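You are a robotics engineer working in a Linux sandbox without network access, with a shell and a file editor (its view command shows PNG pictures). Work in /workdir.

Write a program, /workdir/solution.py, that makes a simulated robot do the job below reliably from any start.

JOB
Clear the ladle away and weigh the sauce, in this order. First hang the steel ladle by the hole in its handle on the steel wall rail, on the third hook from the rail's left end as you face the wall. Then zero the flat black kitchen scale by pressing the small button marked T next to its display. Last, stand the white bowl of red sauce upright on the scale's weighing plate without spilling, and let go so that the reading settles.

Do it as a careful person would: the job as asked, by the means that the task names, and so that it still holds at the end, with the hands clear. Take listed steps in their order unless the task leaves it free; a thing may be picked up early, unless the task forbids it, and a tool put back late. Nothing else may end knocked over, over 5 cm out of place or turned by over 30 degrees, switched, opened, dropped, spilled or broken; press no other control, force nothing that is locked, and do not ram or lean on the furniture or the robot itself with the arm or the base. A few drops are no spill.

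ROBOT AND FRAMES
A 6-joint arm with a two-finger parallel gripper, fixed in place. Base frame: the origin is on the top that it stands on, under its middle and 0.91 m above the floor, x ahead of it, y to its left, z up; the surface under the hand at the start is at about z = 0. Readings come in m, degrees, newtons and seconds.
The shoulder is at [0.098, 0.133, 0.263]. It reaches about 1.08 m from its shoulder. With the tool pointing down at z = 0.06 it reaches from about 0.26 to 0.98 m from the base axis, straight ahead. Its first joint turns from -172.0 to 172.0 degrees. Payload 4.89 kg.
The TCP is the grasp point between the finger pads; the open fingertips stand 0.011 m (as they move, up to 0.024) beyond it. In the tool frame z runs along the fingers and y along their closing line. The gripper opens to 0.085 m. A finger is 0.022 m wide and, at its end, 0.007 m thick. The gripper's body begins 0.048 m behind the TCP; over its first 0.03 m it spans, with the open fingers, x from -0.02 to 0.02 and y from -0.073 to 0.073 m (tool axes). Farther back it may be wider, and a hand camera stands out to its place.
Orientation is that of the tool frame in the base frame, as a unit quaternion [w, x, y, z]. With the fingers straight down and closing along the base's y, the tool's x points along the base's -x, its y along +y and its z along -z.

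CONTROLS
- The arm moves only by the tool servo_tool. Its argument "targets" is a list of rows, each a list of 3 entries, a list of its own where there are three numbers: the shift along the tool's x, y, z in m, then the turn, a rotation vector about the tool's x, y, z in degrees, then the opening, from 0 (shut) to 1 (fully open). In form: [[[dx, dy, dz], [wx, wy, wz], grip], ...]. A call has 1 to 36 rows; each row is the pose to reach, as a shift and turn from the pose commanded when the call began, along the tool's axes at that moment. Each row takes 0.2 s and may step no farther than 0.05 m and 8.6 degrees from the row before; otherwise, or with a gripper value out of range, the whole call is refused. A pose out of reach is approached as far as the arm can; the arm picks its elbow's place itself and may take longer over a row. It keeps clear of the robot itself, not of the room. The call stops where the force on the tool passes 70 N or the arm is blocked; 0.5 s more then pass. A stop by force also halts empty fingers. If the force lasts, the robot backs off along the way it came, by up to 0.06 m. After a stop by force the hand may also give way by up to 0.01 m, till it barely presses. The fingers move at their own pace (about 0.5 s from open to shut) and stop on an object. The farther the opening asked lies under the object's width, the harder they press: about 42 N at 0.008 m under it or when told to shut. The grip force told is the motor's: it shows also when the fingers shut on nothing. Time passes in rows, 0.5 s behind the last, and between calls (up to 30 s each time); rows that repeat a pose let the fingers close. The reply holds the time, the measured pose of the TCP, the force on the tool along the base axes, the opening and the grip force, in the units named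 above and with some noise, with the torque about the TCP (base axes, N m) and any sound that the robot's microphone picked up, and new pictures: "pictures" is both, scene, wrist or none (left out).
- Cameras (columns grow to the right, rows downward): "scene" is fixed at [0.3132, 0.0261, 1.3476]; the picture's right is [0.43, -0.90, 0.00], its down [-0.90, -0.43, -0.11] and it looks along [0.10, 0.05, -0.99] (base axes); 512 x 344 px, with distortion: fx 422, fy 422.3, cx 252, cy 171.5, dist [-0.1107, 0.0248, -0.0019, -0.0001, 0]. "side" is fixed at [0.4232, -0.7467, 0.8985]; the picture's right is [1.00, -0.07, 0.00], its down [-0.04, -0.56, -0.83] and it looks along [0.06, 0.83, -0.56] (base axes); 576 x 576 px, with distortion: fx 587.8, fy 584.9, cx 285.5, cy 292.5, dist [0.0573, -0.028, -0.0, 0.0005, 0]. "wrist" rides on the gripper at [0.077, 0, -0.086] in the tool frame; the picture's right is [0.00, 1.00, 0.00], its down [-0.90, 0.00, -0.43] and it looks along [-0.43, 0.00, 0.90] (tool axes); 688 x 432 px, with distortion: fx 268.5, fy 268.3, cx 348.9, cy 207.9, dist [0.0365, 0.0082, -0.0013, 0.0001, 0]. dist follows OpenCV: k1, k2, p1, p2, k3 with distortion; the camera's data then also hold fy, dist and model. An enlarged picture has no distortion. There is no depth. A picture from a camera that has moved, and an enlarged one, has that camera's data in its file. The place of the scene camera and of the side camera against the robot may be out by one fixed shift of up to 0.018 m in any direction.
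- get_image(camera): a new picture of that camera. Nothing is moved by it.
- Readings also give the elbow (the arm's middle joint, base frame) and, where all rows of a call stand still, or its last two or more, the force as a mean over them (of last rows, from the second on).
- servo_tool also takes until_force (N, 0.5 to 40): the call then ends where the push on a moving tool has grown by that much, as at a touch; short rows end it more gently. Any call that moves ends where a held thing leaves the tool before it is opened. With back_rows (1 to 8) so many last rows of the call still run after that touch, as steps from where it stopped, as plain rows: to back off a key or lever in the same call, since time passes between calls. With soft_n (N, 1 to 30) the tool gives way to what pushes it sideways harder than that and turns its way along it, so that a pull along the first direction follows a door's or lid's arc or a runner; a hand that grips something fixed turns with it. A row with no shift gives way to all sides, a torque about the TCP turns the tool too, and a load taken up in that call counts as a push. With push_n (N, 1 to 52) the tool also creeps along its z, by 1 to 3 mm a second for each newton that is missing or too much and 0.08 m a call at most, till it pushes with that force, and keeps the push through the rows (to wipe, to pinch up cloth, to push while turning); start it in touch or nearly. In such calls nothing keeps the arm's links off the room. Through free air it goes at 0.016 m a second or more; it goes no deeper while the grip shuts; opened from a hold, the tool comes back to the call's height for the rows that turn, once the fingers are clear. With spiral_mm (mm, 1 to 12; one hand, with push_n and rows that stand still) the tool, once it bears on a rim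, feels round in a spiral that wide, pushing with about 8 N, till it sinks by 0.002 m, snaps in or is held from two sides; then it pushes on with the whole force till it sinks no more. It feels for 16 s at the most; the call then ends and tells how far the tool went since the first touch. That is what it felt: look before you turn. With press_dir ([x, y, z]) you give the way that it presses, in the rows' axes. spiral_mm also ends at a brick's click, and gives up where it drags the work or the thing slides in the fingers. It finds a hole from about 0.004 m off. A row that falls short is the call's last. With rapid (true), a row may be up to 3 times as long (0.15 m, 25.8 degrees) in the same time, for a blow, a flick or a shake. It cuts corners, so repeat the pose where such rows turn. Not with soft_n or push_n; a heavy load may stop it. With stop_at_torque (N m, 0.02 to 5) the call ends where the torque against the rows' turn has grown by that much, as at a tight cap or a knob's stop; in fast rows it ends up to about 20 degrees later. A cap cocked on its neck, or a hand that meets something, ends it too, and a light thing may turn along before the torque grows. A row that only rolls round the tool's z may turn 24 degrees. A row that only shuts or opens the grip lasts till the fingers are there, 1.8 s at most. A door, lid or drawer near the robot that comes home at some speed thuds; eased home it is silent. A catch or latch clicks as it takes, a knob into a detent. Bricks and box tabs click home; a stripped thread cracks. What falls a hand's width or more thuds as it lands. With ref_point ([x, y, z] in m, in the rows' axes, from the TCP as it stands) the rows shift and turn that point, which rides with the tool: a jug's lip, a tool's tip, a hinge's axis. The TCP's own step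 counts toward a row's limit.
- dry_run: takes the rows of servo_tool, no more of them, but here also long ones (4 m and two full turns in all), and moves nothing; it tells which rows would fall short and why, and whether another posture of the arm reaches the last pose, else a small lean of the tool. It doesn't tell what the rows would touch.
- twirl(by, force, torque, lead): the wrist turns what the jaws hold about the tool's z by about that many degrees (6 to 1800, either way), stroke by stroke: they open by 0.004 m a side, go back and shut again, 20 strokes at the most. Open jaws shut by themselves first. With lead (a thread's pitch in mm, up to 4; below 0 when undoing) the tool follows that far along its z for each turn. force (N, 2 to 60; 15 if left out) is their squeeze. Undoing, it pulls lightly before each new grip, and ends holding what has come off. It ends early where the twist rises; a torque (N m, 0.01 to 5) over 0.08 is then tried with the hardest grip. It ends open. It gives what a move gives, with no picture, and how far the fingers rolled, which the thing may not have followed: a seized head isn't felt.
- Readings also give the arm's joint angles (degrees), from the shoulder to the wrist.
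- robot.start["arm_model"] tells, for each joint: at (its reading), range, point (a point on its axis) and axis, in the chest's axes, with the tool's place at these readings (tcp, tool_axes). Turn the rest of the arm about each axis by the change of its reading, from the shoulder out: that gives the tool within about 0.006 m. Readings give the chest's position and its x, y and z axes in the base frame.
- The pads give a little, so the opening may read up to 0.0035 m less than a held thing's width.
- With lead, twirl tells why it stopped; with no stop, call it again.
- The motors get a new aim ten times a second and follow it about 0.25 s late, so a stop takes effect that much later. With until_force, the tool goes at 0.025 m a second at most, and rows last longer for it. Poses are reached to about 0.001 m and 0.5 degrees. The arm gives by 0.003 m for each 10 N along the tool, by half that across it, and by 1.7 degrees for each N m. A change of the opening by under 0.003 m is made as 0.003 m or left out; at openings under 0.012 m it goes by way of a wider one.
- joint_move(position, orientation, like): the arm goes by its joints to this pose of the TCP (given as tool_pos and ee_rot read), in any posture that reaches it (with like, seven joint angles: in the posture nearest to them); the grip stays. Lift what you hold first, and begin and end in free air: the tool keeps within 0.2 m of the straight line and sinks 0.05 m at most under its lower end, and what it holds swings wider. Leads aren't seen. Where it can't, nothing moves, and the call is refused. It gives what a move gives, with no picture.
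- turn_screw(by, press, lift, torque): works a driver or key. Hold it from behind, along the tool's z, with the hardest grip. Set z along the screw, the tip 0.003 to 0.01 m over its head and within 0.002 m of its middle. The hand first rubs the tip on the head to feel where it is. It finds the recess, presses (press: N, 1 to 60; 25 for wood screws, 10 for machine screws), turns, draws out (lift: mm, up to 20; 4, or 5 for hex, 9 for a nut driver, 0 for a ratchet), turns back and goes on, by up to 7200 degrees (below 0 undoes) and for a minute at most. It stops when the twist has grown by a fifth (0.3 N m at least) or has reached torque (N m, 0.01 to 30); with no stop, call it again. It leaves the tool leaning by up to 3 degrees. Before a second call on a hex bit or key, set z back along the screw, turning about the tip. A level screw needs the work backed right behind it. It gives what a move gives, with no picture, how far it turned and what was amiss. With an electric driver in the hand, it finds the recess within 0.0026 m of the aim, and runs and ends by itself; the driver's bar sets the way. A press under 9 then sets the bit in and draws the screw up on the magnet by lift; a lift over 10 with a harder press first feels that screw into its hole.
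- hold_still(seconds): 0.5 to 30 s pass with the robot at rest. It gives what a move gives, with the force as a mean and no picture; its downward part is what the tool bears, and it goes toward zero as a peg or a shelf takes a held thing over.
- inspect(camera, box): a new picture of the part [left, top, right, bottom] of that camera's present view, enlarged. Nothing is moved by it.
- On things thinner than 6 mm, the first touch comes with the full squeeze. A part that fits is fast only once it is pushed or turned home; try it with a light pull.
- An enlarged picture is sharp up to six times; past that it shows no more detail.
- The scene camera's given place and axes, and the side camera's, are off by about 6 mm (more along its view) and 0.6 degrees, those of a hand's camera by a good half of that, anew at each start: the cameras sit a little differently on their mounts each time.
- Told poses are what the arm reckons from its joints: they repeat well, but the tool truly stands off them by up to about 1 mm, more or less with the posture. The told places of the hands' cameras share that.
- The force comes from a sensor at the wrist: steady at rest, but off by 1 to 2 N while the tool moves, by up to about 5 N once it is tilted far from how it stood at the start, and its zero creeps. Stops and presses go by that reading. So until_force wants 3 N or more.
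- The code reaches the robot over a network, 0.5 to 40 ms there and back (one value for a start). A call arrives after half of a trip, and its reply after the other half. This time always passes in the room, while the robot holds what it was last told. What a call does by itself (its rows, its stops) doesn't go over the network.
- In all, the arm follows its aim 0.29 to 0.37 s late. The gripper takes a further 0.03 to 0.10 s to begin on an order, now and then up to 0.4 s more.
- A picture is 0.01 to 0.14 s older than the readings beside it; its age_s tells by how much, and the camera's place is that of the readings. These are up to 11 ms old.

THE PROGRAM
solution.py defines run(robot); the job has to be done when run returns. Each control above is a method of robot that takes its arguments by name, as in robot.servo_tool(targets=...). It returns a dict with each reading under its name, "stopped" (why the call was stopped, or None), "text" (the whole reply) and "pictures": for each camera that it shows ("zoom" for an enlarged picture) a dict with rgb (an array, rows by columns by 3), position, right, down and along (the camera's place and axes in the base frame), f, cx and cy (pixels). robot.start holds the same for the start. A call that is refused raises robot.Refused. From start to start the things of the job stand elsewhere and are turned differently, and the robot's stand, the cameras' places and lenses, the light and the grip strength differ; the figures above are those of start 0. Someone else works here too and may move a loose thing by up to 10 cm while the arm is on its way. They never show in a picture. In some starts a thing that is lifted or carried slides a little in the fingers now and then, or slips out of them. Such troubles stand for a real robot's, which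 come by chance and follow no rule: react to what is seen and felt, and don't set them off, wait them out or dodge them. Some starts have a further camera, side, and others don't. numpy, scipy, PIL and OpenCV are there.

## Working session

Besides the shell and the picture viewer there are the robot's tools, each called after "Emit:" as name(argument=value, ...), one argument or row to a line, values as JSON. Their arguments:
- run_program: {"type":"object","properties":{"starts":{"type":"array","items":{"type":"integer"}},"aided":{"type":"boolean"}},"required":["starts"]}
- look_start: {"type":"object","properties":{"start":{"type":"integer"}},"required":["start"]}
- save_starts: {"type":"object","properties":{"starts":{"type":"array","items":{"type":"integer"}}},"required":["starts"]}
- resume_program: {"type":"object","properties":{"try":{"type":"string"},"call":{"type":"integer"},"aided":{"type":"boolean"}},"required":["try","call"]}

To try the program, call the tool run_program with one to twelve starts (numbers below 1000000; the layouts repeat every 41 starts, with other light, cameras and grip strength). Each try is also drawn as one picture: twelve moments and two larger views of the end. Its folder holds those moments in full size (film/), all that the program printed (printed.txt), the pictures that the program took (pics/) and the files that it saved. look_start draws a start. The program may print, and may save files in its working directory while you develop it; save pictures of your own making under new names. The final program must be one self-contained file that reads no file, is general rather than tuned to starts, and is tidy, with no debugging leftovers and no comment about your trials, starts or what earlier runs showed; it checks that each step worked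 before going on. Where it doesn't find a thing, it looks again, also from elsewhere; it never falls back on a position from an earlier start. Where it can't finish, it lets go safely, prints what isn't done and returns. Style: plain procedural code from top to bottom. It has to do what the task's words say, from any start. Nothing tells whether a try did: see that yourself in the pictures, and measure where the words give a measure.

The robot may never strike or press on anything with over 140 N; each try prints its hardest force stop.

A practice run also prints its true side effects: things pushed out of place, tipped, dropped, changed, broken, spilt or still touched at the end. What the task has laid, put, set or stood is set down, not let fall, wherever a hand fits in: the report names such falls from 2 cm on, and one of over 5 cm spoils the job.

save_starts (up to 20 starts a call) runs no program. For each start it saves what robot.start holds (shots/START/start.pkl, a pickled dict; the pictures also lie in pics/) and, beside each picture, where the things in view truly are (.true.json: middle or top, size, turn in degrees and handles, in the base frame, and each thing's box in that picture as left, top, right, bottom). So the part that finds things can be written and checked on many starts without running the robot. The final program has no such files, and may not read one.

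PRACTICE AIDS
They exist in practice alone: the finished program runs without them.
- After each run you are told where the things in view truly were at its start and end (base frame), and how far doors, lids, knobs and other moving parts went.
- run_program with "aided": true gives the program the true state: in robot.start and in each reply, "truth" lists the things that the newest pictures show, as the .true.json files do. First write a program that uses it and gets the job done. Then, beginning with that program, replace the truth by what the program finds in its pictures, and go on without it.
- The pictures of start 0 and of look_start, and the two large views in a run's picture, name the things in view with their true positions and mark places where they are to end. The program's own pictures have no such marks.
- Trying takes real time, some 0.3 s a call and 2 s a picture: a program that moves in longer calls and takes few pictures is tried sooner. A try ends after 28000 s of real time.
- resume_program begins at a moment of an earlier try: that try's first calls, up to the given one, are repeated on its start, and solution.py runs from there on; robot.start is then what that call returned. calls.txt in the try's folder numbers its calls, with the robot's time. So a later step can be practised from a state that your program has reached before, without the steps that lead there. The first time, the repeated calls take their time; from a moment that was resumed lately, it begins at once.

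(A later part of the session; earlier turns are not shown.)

Emit:
run_program(
  starts=[205,216,227,238,249,260,271,282,293,304],
  aided=true,
)

```text
start 205: the program ran to its end; ended at 219 s after 99 calls; force stops 0; side effects: none; picture: runs/041_start205/film.png
truly, at the start (base frame, m): sauce ladle middle [0.304, 0.253, 0.03], turned -149.0 degrees; third utensil rail hook top [0.4, 0.289, 0.515], turned 0.0 degrees; kitchen scale tare button middle [0.805, -0.123, 0.019], slid to -0.0 (shut 0.0, open 0.002); small bowl middle [0.344, -0.048, 0.034], turned 156.0 degrees; kitchen scale pan top [0.75, -0.019, 0.018], turned 0.0 degrees
truly, at the end (base frame, m): sauce ladle middle [0.408, 0.292, 0.42], turned 154.0 degrees; third utensil rail hook top [0.4, 0.289, 0.515], turned 0.0 degrees; kitchen scale tare button middle [0.805, -0.123, 0.019], slid to -0.0 (shut 0.0, open 0.002); small bowl middle [0.75, -0.015, 0.052], turned 141.0 degrees; kitchen scale pan top [0.75, -0.019, 0.018], turned 0.0 degrees; blender speed dial middle [0.8, 0.115, 0.085], turned to 0.0 degrees (shut 0.0, open 120.0); blender jug middle [0.825, 0.208, 0.253], turned 0.0 degrees; kitchen scale middle [0.75, -0.037, 0.009], turned 0.0 degrees; blender drive middle [0.8, 0.208, 0.147], turned to -0.0 degrees (shut 0.0, open 180.0); blender lid middle [0.8, 0.208, 0.362], turned 0.0 degrees; blender middle [0.8, 0.208, 0.075], turned 0.0 degrees; stand mixer head middle [1.11, 0.079, 0.286], turned to 0.0 degrees (shut 0.0, open 50.0); stand mixer beater middle [1.11, -0.002, 0.131], turned to 0.0 degrees (shut 0.0, open 180.0); mixer bowl middle [1.128, -0.002, 0.116], turned 0.0 degrees; kitchen unit cupboard drawer middle [0.937, -0.025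, -0.132], slid to 0.0 (shut 0.0, open 0.475); stand mixer middle [1.11, 0.068, 0.112], turned 0.0 degrees
truly, parts that move: kitchen scale tare button slides from 0 (shut) to 2 (open) mm: -0 at the start, -0 to 1.7 on the way, -0 at the end; left wall cupboard door turns from 0 (shut) to 108 (open) degrees: 0 at the start, 0 to 0 on the way, 0 at the end; blender speed dial turns from 0 (shut) to 120 (open) degrees: 0 at the start, 0 to 0 on the way, 0 at the end; blender drive turns from 0 (shut) to 180 (open) degrees: -0 at the start, -0 to -0 on the way, -0 at the end; top kitchen unit drawer slides from 0 (shut) to 475 (open) mm: 0 at the start, 0 to 0 on the way, 0 at the end; second kitchen unit drawer slides from 0 (shut) to 475 (open) mm: 0 at the start, 0 to 0 on the way, 0 at the end; stand mixer beater turns from 0 (shut) to 180 (open) degrees: 0 at the start, 0 to 0 on the way, 0 at the end; stand mixer head turns from 0 (shut) to 50 (open) degrees: 0 at the start, 0 to 0 on the way, 0 at the end
Done: the ladle hangs on the third hook, the scale was zeroed, and the bowl stands on it.

start 216: the program ran to its end; ended at 151 s after 76 calls; force stops 0; side effects: none; picture: runs/041_start216/film.png
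truly, at the start (base frame, m): sauce ladle middle [0.47, 0.12, 0.03], turned 36.0 degrees; third utensil rail hook top [0.4, 0.339, 0.515], turned 0.0 degrees; kitchen scale tare button middle [0.734, -0.136, 0.019], slid to -0.0 (shut 0.0, open 0.002); small bowl middle [0.429, -0.132, 0.034], turned 123.0 degrees; kitchen scale pan top [0.679, -0.032, 0.018], turned 0.0 degrees
truly, at the end (base frame, m): sauce ladle middle [0.39, 0.344, 0.42], turned 33.0 degrees; third utensil rail hook top [0.4, 0.339, 0.515], turned 0.0 degrees; kitchen scale tare button middle [0.734, -0.136, 0.019], slid to -0.0 (shut 0.0, open 0.002); small bowl middle [0.681, -0.032, 0.052], turned 121.0 degrees; kitchen scale pan top [0.679, -0.032, 0.018], turned 0.0 degrees; kitchen scale middle [0.679, -0.05, 0.009], turned 0.0 degrees; blender speed dial middle [0.8, 0.165, 0.085], turned to 0.0 degrees (shut 0.0, open 120.0); blender jug middle [0.825, 0.258, 0.253], turned 0.0 degrees; blender drive middle [0.8, 0.258, 0.147], turned to -0.0 degrees (shut 0.0, open 180.0); blender lid middle [0.8, 0.258, 0.362], turned 0.0 degrees; blender middle [0.8, 0.258, 0.075], turned 0.0 degrees; kitchen unit cupboard drawer middle [0.937, 0.025, -0.132], slid to 0.0 (shut 0.0, open 0.475); stand mixer beater middle [1.11, 0.048, 0.131], turned to 0.0 degrees (shut 0.0, open 180.0); mixer bowl middle [1.128, 0.048, 0.116], turned 0.0 degrees
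truly, parts that move: kitchen scale tare button slides from 0 (shut) to 2 (open) mm: -0 at the start, -0 to 1.6 on the way, -0 at the end; spray bottle trigger turns from 0 (shut) to 20 (open) degrees: -0 at the start, -0 to -0 on the way, -0 at the end; blender speed dial turns from 0 (shut) to 120 (open) degrees: 0 at the start, 0 to 0 on the way, 0 at the end; blender drive turns from 0 (shut) to 180 (open) degrees: -0 at the start, -0 to -0 on the way, -0 at the end; top kitchen unit drawer slides from 0 (shut) to 475 (open) mm: 0 at the start, 0 to 0 on the way, 0 at the end; second kitchen unit drawer slides from 0 (shut) to 475 (open) mm: 0 at the start, 0 to 0 on the way, 0 at the end; kitchen unit cupboard drawer slides from 0 (shut) to 475 (open) mm: 0 at the start, 0 to 0 on the way, 0 at the end; stand mixer beater turns from 0 (shut) to 180 (open) degrees: 0 at the start, 0 to 0 on the way, 0 at the end
Done: the ladle hangs on the third hook, the scale was zeroed, and the bowl stands on it.

start 227: the program ran to its end; ended at 283 s after 126 calls; force stops 0; side effects: none; picture: runs/041_start227/film.png
truly, at the start (base frame, m): sauce ladle middle [0.551, 0.026, 0.03], turned 22.0 degrees; third utensil rail hook top [0.4, 0.289, 0.515], turned 0.0 degrees; kitchen scale tare button middle [0.854, -0.186, 0.019], slid to -0.0 (shut 0.0, open 0.002); small bowl middle [0.476, -0.173, 0.034], turned -87.0 degrees; kitchen scale pan top [0.799, -0.082, 0.018], turned 0.0 degrees
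truly, at the end (base frame, m): sauce ladle middle [0.409, 0.292, 0.42], turned 147.0 degrees; third utensil rail hook top [0.4, 0.289, 0.515], turned 0.0 degrees; kitchen scale tare button middle [0.854, -0.186, 0.019], slid to -0.0 (shut 0.0, open 0.002); small bowl middle [0.801, -0.084, 0.052], turned -91.0 degrees; kitchen scale pan top [0.799, -0.082, 0.018], turned 0.0 degrees; kitchen scale middle [0.799, -0.1, 0.009], turned 0.0 degrees; blender speed dial middle [0.8, 0.115, 0.085], turned to 0.0 degrees (shut 0.0, open 120.0); blender jug middle [0.825, 0.208, 0.253], turned 0.0 degrees; blender lid middle [0.8, 0.208, 0.362], turned 0.0 degrees; blender middle [0.8, 0.208, 0.075], turned 0.0 degrees; stand mixer beater middle [1.11, -0.002, 0.131], turned to 0.0 degrees (shut 0.0, open 180.0); mixer bowl middle [1.128, -0.002, 0.116], turned 0.0 degrees; stand mixer head middle [1.11, 0.079, 0.286], turned to 0.0 degrees (shut 0.0, open 50.0); kitchen unit cupboard drawer middle [0.937, -0.025, -0.132], slid to 0.0 (shut 0.0, open 0.475); stand mixer middle [1.11, 0.068, 0.112], turned 0.0 degrees
truly, parts that move: kitchen scale tare button slides from 0 (shut) to 2 (open) mm: -0 at the start, -0 to 1.6 on the way, -0 at the end; left wall cupboard door turns from 0 (shut) to 108 (open) degrees: 0 at the start, 0 to 0 on the way, 0 at the end; blender speed dial turns from 0 (shut) to 120 (open) degrees: 0 at the start, 0 to 0 on the way, 0 at the end; blender drive turns from 0 (shut) to 180 (open) degrees: -0 at the start, -0 to -0 on the way, -0 at the end; top kitchen unit drawer slides from 0 (shut) to 475 (open) mm: 0 at the start, 0 to 0 on the way, 0 at the end; second kitchen unit drawer slides from 0 (shut) to 475 (open) mm: 0 at the start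, 0 to 0 on the way, 0 at the end; kitchen unit cupboard drawer slides from 0 (shut) to 475 (open) mm: 0 at the start, 0 to 0 on the way, 0 at the end; stand mixer beater turns from 0 (shut) to 180 (open) degrees: 0 at the start, 0 to 0 on the way, 0 at the end
Done: the ladle hangs on the third hook, the scale was zeroed, and the bowl stands on it.

start 238: the program ran to its end; ended at 232 s after 101 calls; force stops 0; side effects: none; picture: runs/041_start238/film.png
truly, at the start (base frame, m): sauce ladle middle [0.458, -0.156, 0.03], turned -8.0 degrees; third utensil rail hook top [0.487, -0.078, 0.515], turned -45.0 degrees; kitchen scale tare button middle [0.387, -0.65, 0.019], slid to -0.0 (shut 0.0, open 0.002); small bowl middle [0.209, -0.288, 0.034], turned -1.0 degrees; kitchen scale pan top [0.421, -0.537, 0.018], turned -45.0 degrees
truly, at the end (base frame, m): sauce ladle middle [0.485, -0.069, 0.42], turned -21.0 degrees; third utensil rail hook top [0.487, -0.078, 0.515], turned -45.0 degrees; kitchen scale tare button middle [0.387, -0.65, 0.019], slid to -0.0 (shut 0.0, open 0.002); small bowl middle [0.424, -0.535, 0.052], turned -17.0 degrees; kitchen scale pan top [0.421, -0.537, 0.018], turned -45.0 degrees; kitchen scale middle [0.409, -0.55, 0.009], turned -45.0 degrees; blender speed dial middle [0.647, -0.484, 0.085], turned to 0.0 degrees (shut 0.0, open 120.0); blender jug middle [0.73, -0.436, 0.253], turned -45.0 degrees; blender drive middle [0.713, -0.419, 0.147], turned to -0.0 degrees (shut 0.0, open 180.0); blender lid middle [0.713, -0.419, 0.362], turned -45.0 degrees; blender middle [0.713, -0.419, 0.075], turned -45.0 degrees; kitchen unit cupboard drawer middle [0.644, -0.68, -0.132], slid to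 0.0 (shut 0.0, open 0.475); stand mixer beater middle [0.784, -0.786, 0.131], turned to 0.0 degrees (shut 0.0, open 180.0)
truly, parts that move: kitchen scale tare button slides from 0 (shut) to 2 (open) mm: -0 at the start, -0 to 1.8 on the way, -0 at the end; left wall cupboard door turns from 0 (shut) to 108 (open) degrees: 0 at the start, 0 to 0 on the way, 0 at the end; blender drive turns from 0 (shut) to 180 (open) degrees: -0 at the start, -0 to -0 on the way, -0 at the end; blender speed dial turns from 0 (shut) to 120 (open) degrees: 0 at the start, 0 to 0 on the way, 0 at the end; top kitchen unit drawer slides from 0 (shut) to 475 (open) mm: 0 at the start, 0 to 0 on the way, 0 at the end; second kitchen unit drawer slides from 0 (shut) to 475 (open) mm: 0 at the start, 0 to 0 on the way, 0 at the end; kitchen unit cupboard drawer slides from 0 (shut) to 475 (open) mm: 0 at the start, 0 to 0 on the way, 0 at the end; stand mixer beater turns from 0 (shut) to 180 (open) degrees: 0 at the start, 0 to 0 on the way, 0 at the end
Done: the ladle hangs on the third hook, the scale was zeroed, and the bowl stands on it.

start 249: the program ran to its end; ended at 164 s after 78 calls; force stops 0; side effects: none; picture: runs/041_start249/film.png
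truly, at the start (base frame, m): sauce ladle middle [0.53, 0.181, 0.03], turned 93.0 degrees; third utensil rail hook top [0.4, 0.289, 0.515], turned 0.0 degrees; kitchen scale tare button middle [0.773, -0.186, 0.019], slid to -0.0 (shut 0.0, open 0.002); small bowl middle [0.418, -0.18, 0.034], turned -74.0 degrees; kitchen scale pan top [0.718, -0.082, 0.018], turned 0.0 degrees
truly, at the end (base frame, m): sauce ladle middle [0.41, 0.291, 0.42], turned 155.0 degrees; third utensil rail hook top [0.4, 0.289, 0.515], turned 0.0 degrees; kitchen scale tare button middle [0.773, -0.186, 0.019], slid to -0.0 (shut 0.0, open 0.002); small bowl middle [0.722, -0.082, 0.052], turned -76.0 degrees; kitchen scale pan top [0.718, -0.082, 0.018], turned 0.0 degrees; kitchen scale middle [0.718, -0.1, 0.009], turned 0.0 degrees; blender speed dial middle [0.8, 0.115, 0.085], turned to 0.0 degrees (shut 0.0, open 120.0); blender jug middle [0.825, 0.208, 0.253], turned 0.0 degrees; blender drive middle [0.8, 0.208, 0.147], turned to -0.0 degrees (shut 0.0, open 180.0); blender middle [0.8, 0.208, 0.075], turned 0.0 degrees; blender lid middle [0.8, 0.208, 0.362], turned 0.0 degrees; stand mixer beater middle [1.11, -0.002, 0.131], turned to 0.0 degrees (shut 0.0, open 180.0); kitchen unit cupboard drawer middle [0.937, -0.025, -0.132], slid to 0.0 (shut 0.0, open 0.475); mixer bowl middle [1.128, -0.002, 0.116], turned 0.0 degrees; stand mixer head middle [1.11, 0.079, 0.286], turned to 0.0 degrees (shut 0.0, open 50.0)
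truly, parts that move: kitchen scale tare button slides from 0 (shut) to 2 (open) mm: -0 at the start, -0 to 1.8 on the way, -0 at the end; blender drive turns from 0 (shut) to 180 (open) degrees: -0 at the start, -0 to -0 on the way, -0 at the end; blender speed dial turns from 0 (shut) to 120 (open) degrees: 0 at the start, 0 to 0 on the way, 0 at the end; top kitchen unit drawer slides from 0 (shut) to 475 (open) mm: 0 at the start, 0 to 0 on the way, 0 at the end; second kitchen unit drawer slides from 0 (shut) to 475 (open) mm: 0 at the start, 0 to 0 on the way, 0 at the end; kitchen unit cupboard drawer slides from 0 (shut) to 475 (open) mm: 0 at the start, 0 to 0 on the way, 0 at the end; stand mixer beater turns from 0 (shut) to 180 (open) degrees: 0 at the start, 0 to 0 on the way, 0 at the end; stand mixer head turns from 0 (shut) to 50 (open) degrees: 0 at the start, 0 to 0 on the way, 0 at the end
Done: the ladle hangs on the third hook, the scale was zeroed, and the bowl stands on it.

start 260: the program ran to its end; ended at 199 s after 93 calls; force stops 0; side effects: none; picture: runs/041_start260/film.png
truly, at the start (base frame, m): sauce ladle middle [0.427, 0.088, 0.03], turned 128.0 degrees; third utensil rail hook top [0.4, 0.289, 0.515], turned 0.0 degrees; kitchen scale tare button middle [0.746, -0.186, 0.019], slid to -0.0 (shut 0.0, open 0.002); small bowl middle [0.436, -0.131, 0.034], turned 83.0 degrees; kitchen scale pan top [0.691, -0.082, 0.018], turned 0.0 degrees
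truly, at the end (base frame, m): sauce ladle middle [0.391, 0.293, 0.421], turned 24.0 degrees; third utensil rail hook top [0.4, 0.289, 0.515], turned 0.0 degrees; kitchen scale tare button middle [0.746, -0.186, 0.019], slid to -0.0 (shut 0.0, open 0.002); small bowl middle [0.692, -0.082, 0.052], turned 84.0 degrees; kitchen scale pan top [0.691, -0.082, 0.018], turned 0.0 degrees; kitchen scale middle [0.691, -0.1, 0.009], turned 0.0 degrees; blender speed dial middle [0.8, 0.115, 0.085], turned to 0.0 degrees (shut 0.0, open 120.0); blender jug middle [0.825, 0.208, 0.253], turned 0.0 degrees; blender lid middle [0.8, 0.208, 0.362], turned 0.0 degrees; blender middle [0.8, 0.208, 0.075], turned 0.0 degrees; stand mixer beater middle [1.11, -0.002, 0.131], turned to 0.0 degrees (shut 0.0, open 180.0); stand mixer head middle [1.11, 0.079, 0.286], turned to 0.0 degrees (shut 0.0, open 50.0); kitchen unit cupboard drawer middle [0.937, -0.025, -0.132], slid to 0.0 (shut 0.0, open 0.475); mixer bowl middle [1.128, -0.002, 0.116], turned 0.0 degrees
truly, parts that move: kitchen scale tare button slides from 0 (shut) to 2 (open) mm: -0 at the start, -0 to 1.7 on the way, -0 at the end; left wall cupboard door turns from 0 (shut) to 108 (open) degrees: 0 at the start, 0 to 0 on the way, 0 at the end; top kitchen unit drawer slides from 0 (shut) to 475 (open) mm: 0 at the start, 0 to 0 on the way, 0 at the end; blender speed dial turns from 0 (shut) to 120 (open) degrees: 0 at the start, 0 to 0 on the way, 0 at the end; blender drive turns from 0 (shut) to 180 (open) degrees: -0 at the start, -0 to -0 on the way, -0 at the end; kitchen unit cupboard drawer slides from 0 (shut) to 475 (open) mm: 0 at the start, 0 to 0 on the way, 0 at the end; stand mixer beater turns from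 0 (shut) to 180 (open) degrees: 0 at the start, 0 to 0 on the way, 0 at the end; stand mixer head turns from 0 (shut) to 50 (open) degrees: 0 at the start, 0 to 0 on the way, 0 at the end
Done: the ladle hangs on the third hook, the scale was zeroed, and the bowl stands on it.

start 271: the program ran to its end; ended at 208 s after 96 calls; force stops 0; side effects: none; picture: runs/041_start271/film.png
truly, at the start (base frame, m): sauce ladle middle [0.253, 0.233, 0.03], turned 0.0 degrees; third utensil rail hook top [0.35, 0.289, 0.515], turned 0.0 degrees; kitchen scale tare button middle [0.723, -0.186, 0.019], slid to -0.0 (shut 0.0, open 0.002); small bowl middle [0.317, -0.181, 0.034], turned 0.0 degrees; kitchen scale pan top [0.668, -0.082, 0.018], turned 0.0 degrees
truly, at the end (base frame, m): sauce ladle middle [0.341, 0.296, 0.42], turned 36.0 degrees; third utensil rail hook top [0.35, 0.289, 0.515], turned 0.0 degrees; kitchen scale tare button middle [0.723, -0.186, 0.019], slid to -0.0 (shut 0.0, open 0.002); small bowl middle [0.669, -0.084, 0.052], turned 43.0 degrees; kitchen scale pan top [0.668, -0.082, 0.018], turned 0.0 degrees; kitchen scale middle [0.668, -0.1, 0.009], turned 0.0 degrees; blender speed dial middle [0.75, 0.115, 0.085], turned to 0.0 degrees (shut 0.0, open 120.0); blender jug middle [0.775, 0.208, 0.253], turned 0.0 degrees; blender drive middle [0.75, 0.208, 0.147], turned to -0.0 degrees (shut 0.0, open 180.0); blender lid middle [0.75, 0.208, 0.362], turned 0.0 degrees; blender middle [0.75, 0.208, 0.075], turned 0.0 degrees; stand mixer beater middle [1.06, -0.002, 0.131], turned to 0.0 degrees (shut 0.0, open 180.0); stand mixer head middle [1.06, 0.079, 0.286], turned to 0.0 degrees (shut 0.0,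 open 50.0); mixer bowl middle [1.078, -0.002, 0.116], turned 0.0 degrees; kitchen unit cupboard drawer middle [0.887, -0.025, -0.132], slid to 0.0 (shut 0.0, open 0.475)
truly, parts that move: kitchen scale tare button slides from 0 (shut) to 2 (open) mm: -0 at the start, -0 to 2 on the way, -0 at the end; top kitchen unit drawer slides from 0 (shut) to 475 (open) mm: 0 at the start, 0 to 0 on the way, 0 at the end; spray bottle trigger turns from 0 (shut) to 20 (open) degrees: -0 at the start, -0 to -0 on the way, -0 at the end; second kitchen unit drawer slides from 0 (shut) to 475 (open) mm: 0 at the start, 0 to 0 on the way, 0 at the end; blender speed dial turns from 0 (shut) to 120 (open) degrees: 0 at the start, 0 to 0 on the way, 0 at the end; blender drive turns from 0 (shut) to 180 (open) degrees: -0 at the start, -0 to -0 on the way, -0 at the end; stand mixer beater turns from 0 (shut) to 180 (open) degrees: 0 at the start, 0 to 0 on the way, 0 at the end; kitchen unit cupboard drawer slides from 0 (shut) to 475 (open) mm: 0 at the start, 0 to 0 on the way, 0 at the end
Done: the ladle hangs on the third hook, the scale was zeroed, and the bowl stands on it.

start 282: the program ran to its end; ended at 184 s after 84 calls; force stops 0; side effects: none; picture: runs/041_start282/film.png
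truly, at the start (base frame, m): sauce ladle middle [0.528, 0.076, 0.03], turned 167.0 degrees; third utensil rail hook top [0.4, 0.289, 0.515], turned 0.0 degrees; kitchen scale tare button middle [0.836, -0.186, 0.019], slid to -0.0 (shut 0.0, open 0.002); small bowl middle [0.559, -0.103, 0.034], turned 7.0 degrees; kitchen scale pan top [0.781, -0.082, 0.018], turned 0.0 degrees
truly, at the end (base frame, m): sauce ladle middle [0.391, 0.294, 0.42], turned 26.0 degrees; third utensil rail hook top [0.4, 0.289, 0.515], turned 0.0 degrees; kitchen scale tare button middle [0.836, -0.186, 0.019], slid to -0.0 (shut 0.0, open 0.002); small bowl middle [0.783, -0.08, 0.052], turned 7.0 degrees; kitchen scale pan top [0.781, -0.082, 0.018], turned 0.0 degrees; kitchen scale middle [0.781, -0.1, 0.009], turned 0.0 degrees; blender speed dial middle [0.8, 0.115, 0.085], turned to 0.0 degrees (shut 0.0, open 120.0); blender jug middle [0.825, 0.208, 0.253], turned 0.0 degrees; blender lid middle [0.8, 0.208, 0.362], turned 0.0 degrees; blender middle [0.8, 0.208, 0.075], turned 0.0 degrees; stand mixer beater middle [1.11, -0.002, 0.131], turned to 0.0 degrees (shut 0.0, open 180.0); mixer bowl middle [1.128, -0.002, 0.116], turned 0.0 degrees; stand mixer head middle [1.11, 0.079, 0.286], turned to 0.0 degrees (shut 0.0, open 50.0); kitchen unit cupboard drawer middle [0.937, -0.025, -0.132], slid to 0.0 (shut 0.0, open 0.475); stand mixer middle [1.11, 0.068, 0.112], turned 0.0 degrees
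truly, parts that move: kitchen scale tare button slides from 0 (shut) to 2 (open) mm: -0 at the start, -0 to 1.5 on the way, -0 at the end; blender speed dial turns from 0 (shut) to 120 (open) degrees: 0 at the start, 0 to 0 on the way, 0 at the end; blender drive turns from 0 (shut) to 180 (open) degrees: -0 at the start, -0 to -0 on the way, -0 at the end; top kitchen unit drawer slides from 0 (shut) to 475 (open) mm: 0 at the start, 0 to 0 on the way, 0 at the end; kitchen unit cupboard drawer slides from 0 (shut) to 475 (open) mm: 0 at the start, 0 to 0 on the way, 0 at the end; second kitchen unit drawer slides from 0 (shut) to 475 (open) mm: 0 at the start, 0 to 0 on the way, 0 at the end; stand mixer head turns from 0 (shut) to 50 (open) degrees: 0 at the start, 0 to 0 on the way, 0 at the end; stand mixer beater turns from 0 (shut) to 180 (open) degrees: 0 at the start, 0 to 0 on the way, 0 at the end
Done: the ladle hangs on the third hook, the scale was zeroed, and the bowl stands on it.

start 293: the program ran to its end; ended at 174 s after 83 calls; force stops 0; side effects: none; picture: runs/041_start293/film.png
truly, at the start (base frame, m): sauce ladle middle [0.358, 0.165, 0.03], turned -138.0 degrees; third utensil rail hook top [0.4, 0.339, 0.515], turned 0.0 degrees; kitchen scale tare button middle [0.764, -0.136, 0.019], slid to -0.0 (shut 0.0, open 0.002); small bowl middle [0.331, -0.134, 0.034], turned -12.0 degrees; kitchen scale pan top [0.709, -0.032, 0.018], turned 0.0 degrees; left wall cupboard door middle [0.65, 0.077, 0.969], turned to 0.0 degrees (shut 0.0, open 108.0)
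truly, at the end (base frame, m): sauce ladle middle [0.39, 0.343, 0.42], turned 27.0 degrees; third utensil rail hook top [0.4, 0.339, 0.515], turned 0.0 degrees; kitchen scale tare button middle [0.764, -0.136, 0.019], slid to -0.0 (shut 0.0, open 0.002); small bowl middle [0.71, -0.032, 0.052], turned -11.0 degrees; kitchen scale pan top [0.709, -0.032, 0.018], turned 0.0 degrees; kitchen scale middle [0.709, -0.05, 0.009], turned 0.0 degrees; blender speed dial middle [0.8, 0.165, 0.085], turned to 0.0 degrees (shut 0.0, open 120.0); blender jug middle [0.825, 0.258, 0.253], turned 0.0 degrees; blender lid middle [0.8, 0.258, 0.362], turned 0.0 degrees; blender middle [0.8, 0.258, 0.075], turned 0.0 degrees; stand mixer beater middle [1.11, 0.048, 0.131], turned to 0.0 degrees (shut 0.0, open 180.0); mixer bowl middle [1.128, 0.048, 0.116], turned 0.0 degrees; stand mixer head middle [1.11, 0.129, 0.286], turned to 0.0 degrees (shut 0.0, open 50.0); kitchen unit cupboard drawer middle [0.937, 0.025, -0.132], slid to 0.0 (shut 0.0, open 0.475)
truly, parts that move: kitchen scale tare button slides from 0 (shut) to 2 (open) mm: -0 at the start, -0 to 1.8 on the way, -0 at the end; left wall cupboard door turns from 0 (shut) to 108 (open) degrees: 0 at the start, 0 to 0 on the way, 0 at the end; top kitchen unit drawer slides from 0 (shut) to 475 (open) mm: 0 at the start, 0 to 0 on the way, 0 at the end; spray bottle trigger turns from 0 (shut) to 20 (open) degrees: -0 at the start, -0 to -0 on the way, -0 at the end; second kitchen unit drawer slides from 0 (shut) to 475 (open) mm: 0 at the start, 0 to 0 on the way, 0 at the end; blender speed dial turns from 0 (shut) to 120 (open) degrees: 0 at the start, 0 to 0 on the way, 0 at the end; stand mixer beater turns from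 0 (shut) to 180 (open) degrees: 0 at the start, 0 to 0 on the way, 0 at the end; kitchen unit cupboard drawer slides from 0 (shut) to 475 (open) mm: 0 at the start, 0 to 0 on the way, 0 at the end
Done: the ladle hangs on the third hook, the scale was zeroed, and the bowl stands on it.

start 304: the program ran to its end; ended at 703 s after 301 calls; force stops 0; side effects: none; picture: runs/041_start304/film.png
truly, at the start (base frame, m): sauce ladle middle [0.497, 0.144, 0.03], turned 48.0 degrees; third utensil rail hook top [0.4, 0.339, 0.515], turned 0.0 degrees; kitchen scale tare button middle [0.861, -0.136, 0.019], slid to -0.0 (shut 0.0, open 0.002); small bowl middle [0.429, -0.076, 0.034], turned -75.0 degrees; kitchen scale pan top [0.806, -0.032, 0.018], turned 0.0 degrees; left wall cupboard door middle [0.65, 0.077, 0.969], turned to 0.0 degrees (shut 0.0, open 108.0)
truly, at the end (base frame, m): sauce ladle middle [0.4, 0.358, 0.026], turned -9.0 degrees; third utensil rail hook top [0.4, 0.339, 0.515], turned 0.0 degrees; kitchen scale tare button middle [0.861, -0.136, 0.019], slid to -0.0 (shut 0.0, open 0.002); small bowl middle [0.429, -0.076, 0.034], turned -75.0 degrees; kitchen scale pan top [0.806, -0.032, 0.018], turned 0.0 degrees; spray bottle middle [0.086, 0.288, 0.135], turned 0.0 degrees; blender drive middle [0.8, 0.258, 0.147], turned to -0.0 degrees (shut 0.0, open 180.0); blender middle [0.8, 0.258, 0.075], turned 0.0 degrees; blender jug middle [0.825, 0.258, 0.253], turned 0.0 degrees; blender speed dial middle [0.8, 0.165, 0.085], turned to 0.0 degrees (shut 0.0, open 120.0); blender lid middle [0.8, 0.258, 0.362], turned 0.0 degrees; top kitchen unit drawer middle [0.299, 0.025, -0.132], slid to 0.0 (shut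 0.0, open 0.475)
truly, parts that move: kitchen scale tare button slides from 0 (shut) to 2 (open) mm: -0 at the start, -0 to -0 on the way, -0 at the end; left wall cupboard door turns from 0 (shut) to 108 (open) degrees: 0 at the start, 0 to 0 on the way, 0 at the end; blender speed dial turns from 0 (shut) to 120 (open) degrees: 0 at the start, 0 to 0 on the way, 0 at the end; blender drive turns from 0 (shut) to 180 (open) degrees: -0 at the start, -0 to -0 on the way, -0 at the end; top kitchen unit drawer slides from 0 (shut) to 475 (open) mm: 0 at the start, 0 to 0 on the way, 0 at the end; second kitchen unit drawer slides from 0 (shut) to 475 (open) mm: 0 at the start, 0 to 0 on the way, 0 at the end; spray bottle trigger turns from 0 (shut) to 20 (open) degrees: -0 at the start, -0 to -0 on the way, -0 at the end
Not done: hanging the ladle, zeroing the scale, weighing the bowl (the ladle could not be hung).
```

```bash
cd /workdir && grep -v "^  \(servo\|joint\|hold_\|pic\)\|^hook" runs/041_start304/log.txt | cut -c1-130 | sed 's/\([0-9]\.[0-9][0-9][0-9]\)[0-9]*/\1/g; s/  */ /g' | head -150; grep -n "left the tool\|limit\|blocked" runs/041_start304/log.txt | cut -c1-200
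```

```text
ladle [ 0.473 0.120 47.845 1.681] 0.618
grip room False 0.046 1 0 0.0
ladle far [ 0.449 0.195 64.285 39.366] 0.534
ladle [ 0.45 0.196 64.779 37.553] 0.574
grip room True 0.046 1 0 0
curl [ 0.054 0.014 -0.000 19.120 12.953] 0.439 [ 0.012 -0.187 -0.454]
hang room 0.018 1 0
ladle [ 0.444 0.352 -151.221 54.441] 0.386
ladle [ 0.445 0.352 -150.659 56.114] 0.617
grip room False 0.014 1 89 -7.0
ladle [ 0.464 0.185 -159.630 66.808] 0.562
grip room True 0.046 1 0 0
curl [ 0.056 0.013 -0.001 18.078 12.237 ] 0.571 [ 0.124 -0.146 -0.453]
ladle [ 0.482 0.190 -175.670 88.139 ] 0.475
grip room True 0.031 -1 3 0
curl [ 0.055 0.012 0.014 3.446 11.719] 0.596 [ 0.139 -0.156 -0.456]
hang room 0.025 1 -4
ladle [ 0.472 0.329 173.120 -38.303 ] 0.603
ladle [ 0.473 0.328 173.226 -39.454] 0.628
grip room True 0.004 1 2 0
curl [ 0.051 -0.013 -0.010 29.589 12.068] 0.377 [ 0.132 -0.002 -0.449]
hang room -0.012 1 12
ladle [ 0.469 0.208 143.842 -39.986 ] 0.619
grip room True 0.046 1 0 0
ladle [ 0.482 0.227 142.289 37.709] 0.603
grip room True 0.046 1 0 0
curl [ 0.054 0.013 -0.001 17.997 12.427 ] 0.535 [ 0.117 -0.157 -0.453 ]
hang room 0.016 1 0
ladle [ 0.364 0.374 -9.351 39.726] 0.477
ladle [ 0.364 0.374 -9.652 38.121] 0.561
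grip room False 0.004 1 414 40.0
ladle far [ 0.409 0.014 -23.383 130.347] 0.264
ladle far [ 0.364 0.373 -9.269 37.219] 0.456
ladle [ 0.364 0.374 -9.630 37.647] 0.544
grip room False 0.004 1 414 40.0
ladle far [ 0.354 -0.055 -118.819 36.690] 0.237
ladle far [ 0.363 0.371 -8.940 39.615] 0.486
ladle [ 0.364 0.374 -9.577 38.696 ] 0.566
grip room False 0.004 1 414 40.0
ladle far [ 0.372 0.36 -17.912 -126.133] 0.436
ladle [ 0.365 0.375 -10.656 40.599] 0.573
grip room False 0.004 1 414 40.0
ladle far [ 0.012 0.306 -14.399 -161.593] 0.307
ladle far [ 0.430 0.040 -137.998 -114.903] 0.267
ladle far [ 0.364 0.373 -9.359 37.827] 0.463
ladle [ 0.364 0.375 -9.512 39.904] 0.567
grip room False 0.003 1 414 40.0
ladle far [ 0.351 -0.051 -118.888 11.547] 0.241
ladle far [ 0.363 0.372 -8.522 39.143] 0.485
ladle [ 0.364 0.374 -9.572 38.532] 0.548
grip room False 0.003 1 414 40.0
ladle far [ 0.373 0.359 -19.794 -126.352] 0.442
ladle [ 0.366 0.376 -11.734 39.821] 0.583
grip room False 0.012 1 416 40.0
ladle far [ 0.178 0.257 171.222 57.727] 0.318
ladle far [ 0.442 -0.161 154.137 91.065] 0.264
ladle far [ 0.363 0.373 -9.217 37.619] 0.466
ladle [ 0.367 0.374 -10.339 40.461] 0.529
grip room False 0.004 1 414 40.0
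ladle far [ 0.352 -0.050 -118.526 11.896 ] 0.251
ladle far [ 0.364 0.372 -9.037 39.923] 0.474
ladle [ 0.364 0.374 -9.579 38.601] 0.592
grip room False 0.004 1 414 40.0
ladle far [ 0.372 0.360 -18.262 -126.353] 0.431
ladle [ 0.365 0.375 -10.719 40.677] 0.564
grip room False 0.004 1 414 40.0
ladle far [ 0.179 0.255 169.905 54.216] 0.316
ladle far [ 0.408 0.016 -24.716 119.193] 0.266
ladle far [ 0.364 0.373 -9.305 37.208] 0.457
ladle [ 0.364 0.374 -9.534 38.814] 0.554
grip room False 0.004 1 414 40.0
ladle far [ 0.380 -0.000 -168.065 -21.305] 0.244
ladle far [ 0.365 0.371 -7.766 32.089] 0.488
ladle [ 0.365 0.374 -9.659 37.551] 0.550
grip room False 0.004 1 414 40.0
Not done: hanging the ladle, zeroing the scale, weighing the bowl (the ladle could not be hung).
38:  servo t=75 [0.398 0.246 0.488] [-22 -24   0 117  52  25  33] w 0.0 F [2.6, 1.9, 0.3] stopped in row 25: the held thing left the tool; the commanded pose is now the measured one ['heard: thud']
74:  servo t=143 [0.469 0.187 0.13 ] [  9  19   0 115 114  94 170] w 0.0 F [0.1, -0.7, -1.3] stopped in row 5: the held thing left the tool; the commanded pose is now the measured one 
95:  servo t=178 [0.564 0.184 0.4  ] [-22   0   0 114   1 -21   1] w 0.0 F [4.2, 4.8, 2.1] stopped in row 14: the held thing left the tool; the commanded pose is now the measured one ['heard: thud']
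133:  servo t=241 [0.474 0.206 0.079] [   3   23    0  122  129   78 -143] w 0.0 F [0.6, -0.6, -1.0] stopped in row 7: the held thing left the tool; the commanded pose is now the measured one 
150:  servo t=268 [0.434 0.211 0.403] [-21 -12   0 117  64  35 -16] w 0.0 F [1.7, 1.5, -0.4] stopped in row 20: the held thing left the tool; the commanded pose is now the measured one ['heard: thud']
```

View /workdir/runs/041_start304/film.png

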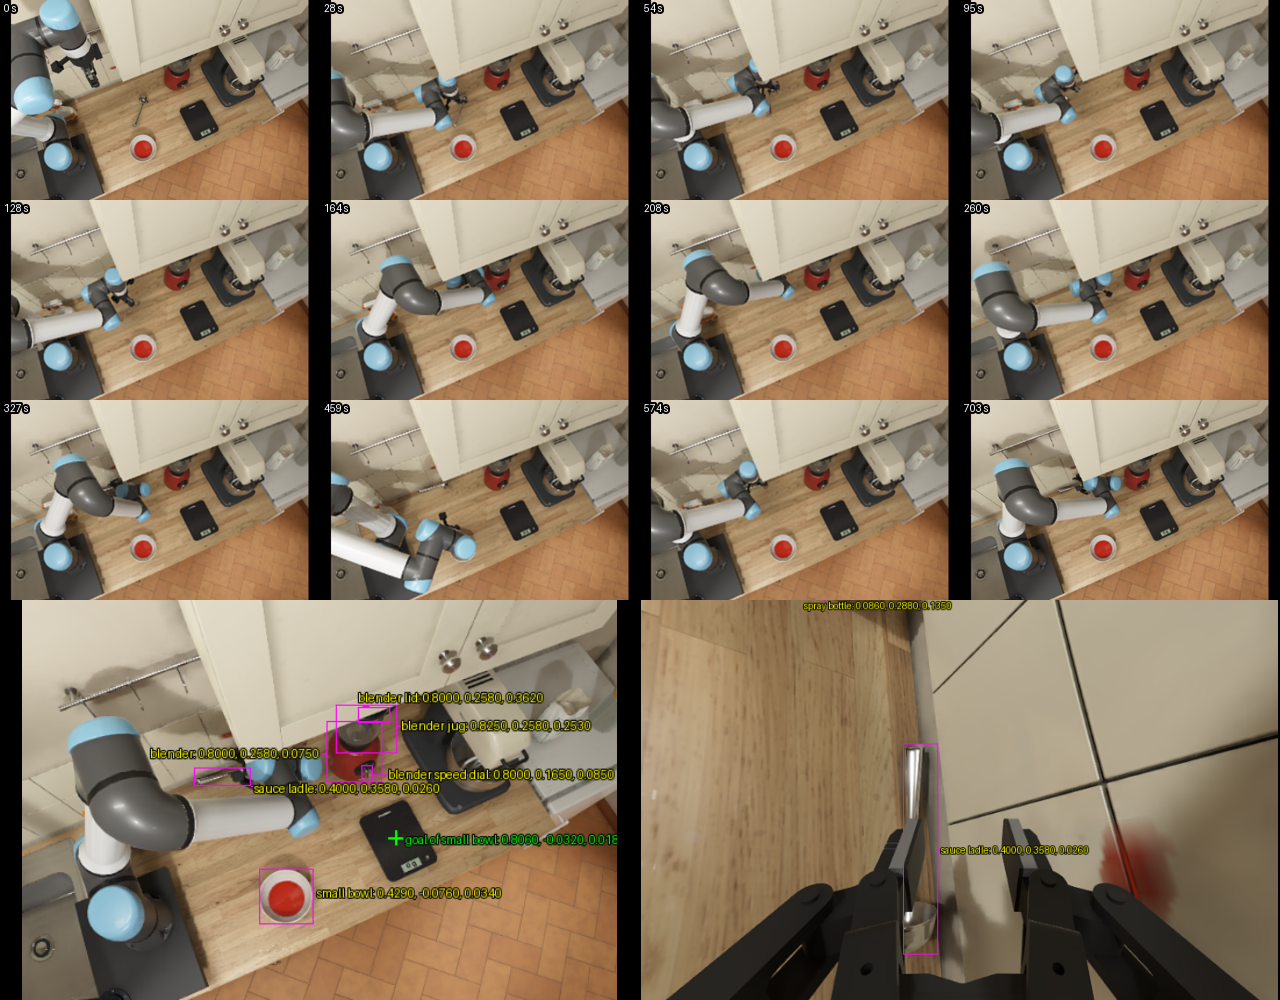

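```bash
cd /workdir && awk 'NR>=150 && NR<=185' runs/041_start304/log.txt | cut -c1-220; cat src/p4.py | sed -n 1,80p; cat dev/t53.py; cat mkres.sh; cat src/res.py
```

```text
  servo t=268 [0.434 0.211 0.403] [-21 -12   0 117  64  35 -16] w 0.0 F [1.7, 1.5, -0.4] stopped in row 20: the held thing left the tool; the commanded pose is now the measured one ['heard: thud']
  hold_ t=268 [0.434 0.211 0.403] [-21 -12   0 117  64  35 -16] w 0.0 F [1.6, 1.4, -0.3]  
  servo t=270 [0.434 0.211 0.403] [-21 -12   0 117  64  35 -16] w 0.0853 F [1.8, 1.8, -0.1]  
  servo t=274 [0.468 0.209 0.179] [ 10   7   0 126 132  90   7] w 0.0853 F [0.4, -0.1, 0.4]  
  pic 20 find_ladle>look_at>counter_picture
ladle [ 0.3644  0.3746 -9.3518 39.7265] 0.47739136098534724
  servo t=277 [0.468 0.209 0.178] [ 10   7   0 126 132  90   7] w 0.0853 F [0.6, -0.3, 0.5]  
  servo t=280 [0.404 0.315 0.189] [ 18   3   0 131 138  76 -32] w 0.0853 F [1.0, -0.3, 0.5]  
  pic 21 find_ladle>look_at>counter_picture
ladle [ 0.3643  0.3747 -9.6524 38.1212] 0.5610706137558715
grip room False 0.004216560915377211 1 414 40.0
  servo t=284 [0.404 0.315 0.189] [ 18   3   0 131 139  76 -32] w 0.04 F [1.1, -0.4, 0.7]  
  servo t=288 [0.427 0.318 0.07 ] [  5  36   0 111 101  52 -19] w 0.04 F [0.2, -0.8, -0.8]  
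  servo t=290 [0.39  0.351 0.038] [  9  39   0 116 111  49 -16] w 0.04 F [0.3, -1.3, -0.4]  
  servo t=292 [0.39  0.351 0.038] [  9  39   0 116 111  49 -16] w 0.0 F [0.1, -1.5, -0.4]  
  servo t=294 [0.39  0.351 0.038] [  9  39   0 116 111  49 -16] w 0.04 F [0.1, -1.3, -0.3]  
  servo t=296 [0.434 0.312 0.076] [  4  36   0 110 100  52 -20] w 0.04 F [0.6, -0.7, -1.4]  
  servo t=297 [0.433 0.312 0.076] [  4  36   0 110 100  52 -20] w 0.0848 F [0.8, -0.7, -1.4]  
  servo t=302 [ 0.708 -0.176  0.306] [-37  31   0  72  83  61  46] w 0.0848 F [1.2, 1.9, 0.6]  
  pic 22 find_ladle>overview>counter_picture
ladle far [  0.4091   0.0141 -23.3833 130.3471] 0.2647235381193121
  servo t=306 [ 0.708 -0.175  0.305] [-37  31   0  72  83  61  46] w 0.0848 F [1.3, 1.7, 0.5]  
  servo t=308 [0.615 0.028 0.307] [-25  14   0  97  91  58  60] w 0.0848 F [0.9, 1.0, 0.3]  
  pic 23 find_ladle>overview>counter_picture
ladle far [ 0.3642  0.3731 -9.269  37.2196] 0.45672458791712706
  servo t=313 [0.615 0.028 0.307] [-25  14   0  97  91  58  60] w 0.0848 F [1.3, 0.9, 0.5]  
  servo t=317 [0.413 0.301 0.168] [ 16   6   0 132 142  76  -4] w 0.0848 F [1.2, 0.8, 0.5]  
  pic 24 find_ladle>look_at>counter_picture
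ladle [ 0.3644  0.3746 -9.6306 37.6475] 0.5441905571034309
grip room False 0.0043083672963080254 1 414 40.0
  servo t=322 [0.413 0.301 0.168] [ 16   6   0 132 142  76  -4] w 0.0395 F [1.1, 1.1, 0.6]  
  servo t=324 [0.428 0.318 0.071] [  5  36   0 111 101  52 -19] w 0.0395 F [-0.1, -0.6, -0.9]  
  servo t=327 [0.389 0.351 0.037] [  9  39   0 116 111  49 -16] w 0.0395 F [1.0, -1.4, -1.2]  
  servo t=329 [0.389 0.351 0.037] [  9  39   0 116 111  49 -16] w 0.0 F [1.3, -1.4, -1.1]  
  servo t=330 [0.389 0.351 0.037] [  9  39   0 116 111  49 -16] w 0.04 F [1.0, -1.3, -1.3]  
  servo t=332 [0.433 0.312 0.075] [  4  36   0 110 100  52 -20] w 0.04 F [0.2, -0.6, -1.9]  


# ---------------------------------------------------------------- the ladle's shape

# The ladle's own axes: x from the handle's curled end to the cup, z up when it lies level,
# and the origin where the handle is held. The handle is a strip: x, z and half its width.
STRIP = np.array([(-44.5, -12.7, 6), (-49.3, -10.7, 8), (-54.3, -8.5, 9), (-57.2, -7, 9), (-58.8, -5.3, 9),
                  (-59.7, -3.2, 9), (-59.5, -0.9, 9), (-58.3, 1.7, 9), (-56.2, 4.6, 9), (-54, 7.1, 9), (-51.8, 8.8, 9),
                  (-49.7, 9.4, 9), (-47.2, 9.4, 9), (-43.6, 8.6, 9), (-25.6, 4.9, 8.7), (0, -0.2, 7.6), (30, -6.2, 6.4),
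                  (57, -11, 5.6), (81, -13.3, 5.2), (101, -14.8, 5)]) / 1000
STRIP_HALF_THICKNESS = 0.0015
# The underside of the curl, which bears on the hook.
CURL = np.array([-0.0585, 0, -0.001])
CUP, CUP_AXIS = np.array([0.1105, 0, 0.015]), np.array([0.972, 0, -0.235])
CUP_WALL = np.array([(0, 28.3), (8, 26.8), (16, 24.5), (20, 22), (23, 17.5), (25.5, 10), (26.5, 1)]) / 1000


def strip_line(across, count, part=slice(None)):
    """Points and tangents along the handle, at a share of its half width from the middle."""
    x, z, half = STRIP[part].T
    return curve(np.column_stack([x, across * half, z]), count)


def strip_outline(eye, count, part=slice(None)):
    """Both sides of the handle's silhouette, for rows of camera places in the ladle's axes."""
    edge, tangents = strip_line(1, count, part)
    middle, wide = edge * (1, 0, 1), edge * Y
    thick = STRIP_HALF_THICKNESS * np.cross(tangents, Y)
    outward = np.cross(tangents, eye[:, None] - middle)
    shares = unit(np.stack([np.sum(outward * wide, -1), np.sum(outward * thick, -1)], -1))
    offset = shares[..., :1] * wide + shares[..., 1:] * thick
    return np.hstack([middle + offset, middle - offset]), np.vstack([tangents, tangents])


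def cup_ring(depth, radius, degrees):
    angle = np.radians(degrees)[..., None]
    return CUP + depth * CUP_AXIS + radius * (np.cos(angle) * Y + np.sin(angle) * np.cross(CUP_AXIS, Y))


def cup_outline(eye):
    """The cup's rim and silhouette, for rows of camera places in the ladle's axes."""
    sight = unit(eye - CUP)[:, None]
    degrees = np.arange(0, 360, 22.5)
    rim = cup_ring(0, CUP_WALL[0, 1], degrees), cup_ring(0, 1, degrees + 90) - CUP
    wall, slope = curve(CUP_WALL, 9)
    along, sideways = sight @ CUP_AXIS, sight @ Y + 1j * (sight @ np.cross(CUP_AXIS, Y))
    grazing = np.arccos(np.clip(slope[:, 1] * along / (slope[:, 0] * np.abs(sideways) + 1e-9), -1, 1))
    degrees = np.degrees(np.angle(sideways) + np.hstack([grazing, -grazing]))
    wall, slope = np.tile(wall, (2, 1)), np.tile(slope, (2, 1))
    normals = cup_ring(-slope[:, 1:], slope[:, :1], degrees) - CUP
    edge = cup_ring(wall[:, :1], wall[:, 1:], degrees), unit(np.cross(normals, sight))
    return [np.hstack([np.broadcast_to(a, (len(eye),) + a.shape), b]) for a, b in zip(rim, edge)]


def lying(places):
    """The ladle's origin and axes on the counter, for rows of x, y, heading and roll."""
    x, y, yaw, roll = np.atleast_2d(places).T
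    ends = [np.vstack([strip_line(side, 12, slice(14))[0] for side in (-1, 1)]),
            np.vstack([cup_ring(depth, radius, np.arange(0, 360, 15)) for depth, radius in CUP_WALL[:4]])]
    rolls, pitch = np.arange(-180, 181, 5), np.zeros(73)
    for _ in range(3):
        upward = (turn(Y, pitch) @ turn(X, rolls))[:, 2]
        curl_foot, cup_foot = [(upward @ end.T).min(1) for end in ends]
        pitch += np.degrees((cup_foot - curl_foot) / 0.16)
    height, pitch = [np.interp(roll, rolls, values, period=360) for values in (0.001 - curl_foot, pitch)]
    return np.column_stack([x, y, height]), turn(Z, yaw) @ turn(Y, pitch) @ turn(X, roll)


def held(grips, side):
    """The ladle's origin and axes in the tool's axes, with the pads on the handle's faces.

    Each row holds the curl's place, the ladle's pivot between the pads and its lean out of their plane.
    The curl lies towards `side` of the tool's y.
    """
    grips = np.atleast_2d(grips)
    R = turn(Y, grips[:, 3]) @ np.column_stack([-X, -side * Z, -side * Y]) @ turn(Y, -grips[:, 4])
    return grips[:, :3] - R @ CURL, R


# ---------------------------------------------------------------- finding the ladle
from t20 import *
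import time
rng=np.random.default_rng(int(sys.argv[1]))
OLD=((0, 15, -15, 30, -30), (0, 7, -7, 13, -13, 18, -18), (0, 180), (0, -0.02, 0.04))
NEW=((0, 15, -15, 30, -30, 45, -45), (0, 7, -7, 13, -13, 18, -18, 28, -28, 40, -40), (0, 180), (0, -0.02, 0.04))
class Stop(Exception): pass
def set_grip(o): raise Stop
def dlog(*a):
    global last; last=a
import h; h.dlog=dlog; h.set_grip=set_grip; res=[]
for f in sorted(glob.glob('/workdir/runs/03[78]_start*/v06.pkl'))[int(sys.argv[1])::2]:
    restore(f); S.load=[]
    n=0
    while n<25:
        place=np.array([S.hook[0]+rng.normal(0,0.14),S.wall-0.11+rng.normal(0,0.08),rng.uniform(-180,180),rng.choice([0,55,-55,60,-60,90,-90,130,-130,170])])
        p,R=lying(place); balls=p+np.array([c for c,_ in LADLE_BALLS])@R[0].T; rad=np.array([r for _,r in LADLE_BALLS])
        if (open_counter(balls*(1,1,0.3))-0.8*rad).min()<0: continue
        n+=1
        a=best_grip(place,(20, 12, 28, 5),0,0,0).room
        if on_its_side(place[3]) and a>0.004: res.append((1,1,0)); continue
        o=best_grip(place,*OLD).room
        if o>0.002: res.append((1,1,0)); continue
        t=time.time(); w=best_grip(place,*NEW); t=time.time()-t
        rk=False
        if place[1]>S.wall-0.08:
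            try: rake_ladle(place)
            except Stop: rk=last[1]>=0
        res.append((o>-0.006 or rk,w.room>-0.006 or rk,rk))
        if not res[-1][0]: print(f[14:-8],(place-[S.hook[0],S.wall,0,0]).round(2),'old %.3f new %.3f'%(o,w.room),combinations(*NEW)[w.row],why(inverse(w.p,w.R,w.wrist),('counter',),LADLE_OPENING,[]),'%.1fs'%t)
print(len(res),np.mean(res,0))
sh mk.sh; cat src/res.py >> solution.py; cat >> solution.py
def run(robot):
    np.set_printoptions(precision=4, suppress=True, linewidth=200)
    robot = _Spy(robot)
    vars(S).update(_pk.load(open(_FROM, 'rb'))['S'])
    S.robot, S.reply, S.random = robot, robot.hold_still(seconds=0.5), np.random.default_rng(0)
    S.overviews, S.bumped = cycle(OVERVIEWS), False
    try: _body()
    except Trouble as t: print('Trouble', t); let_go_safely()
```

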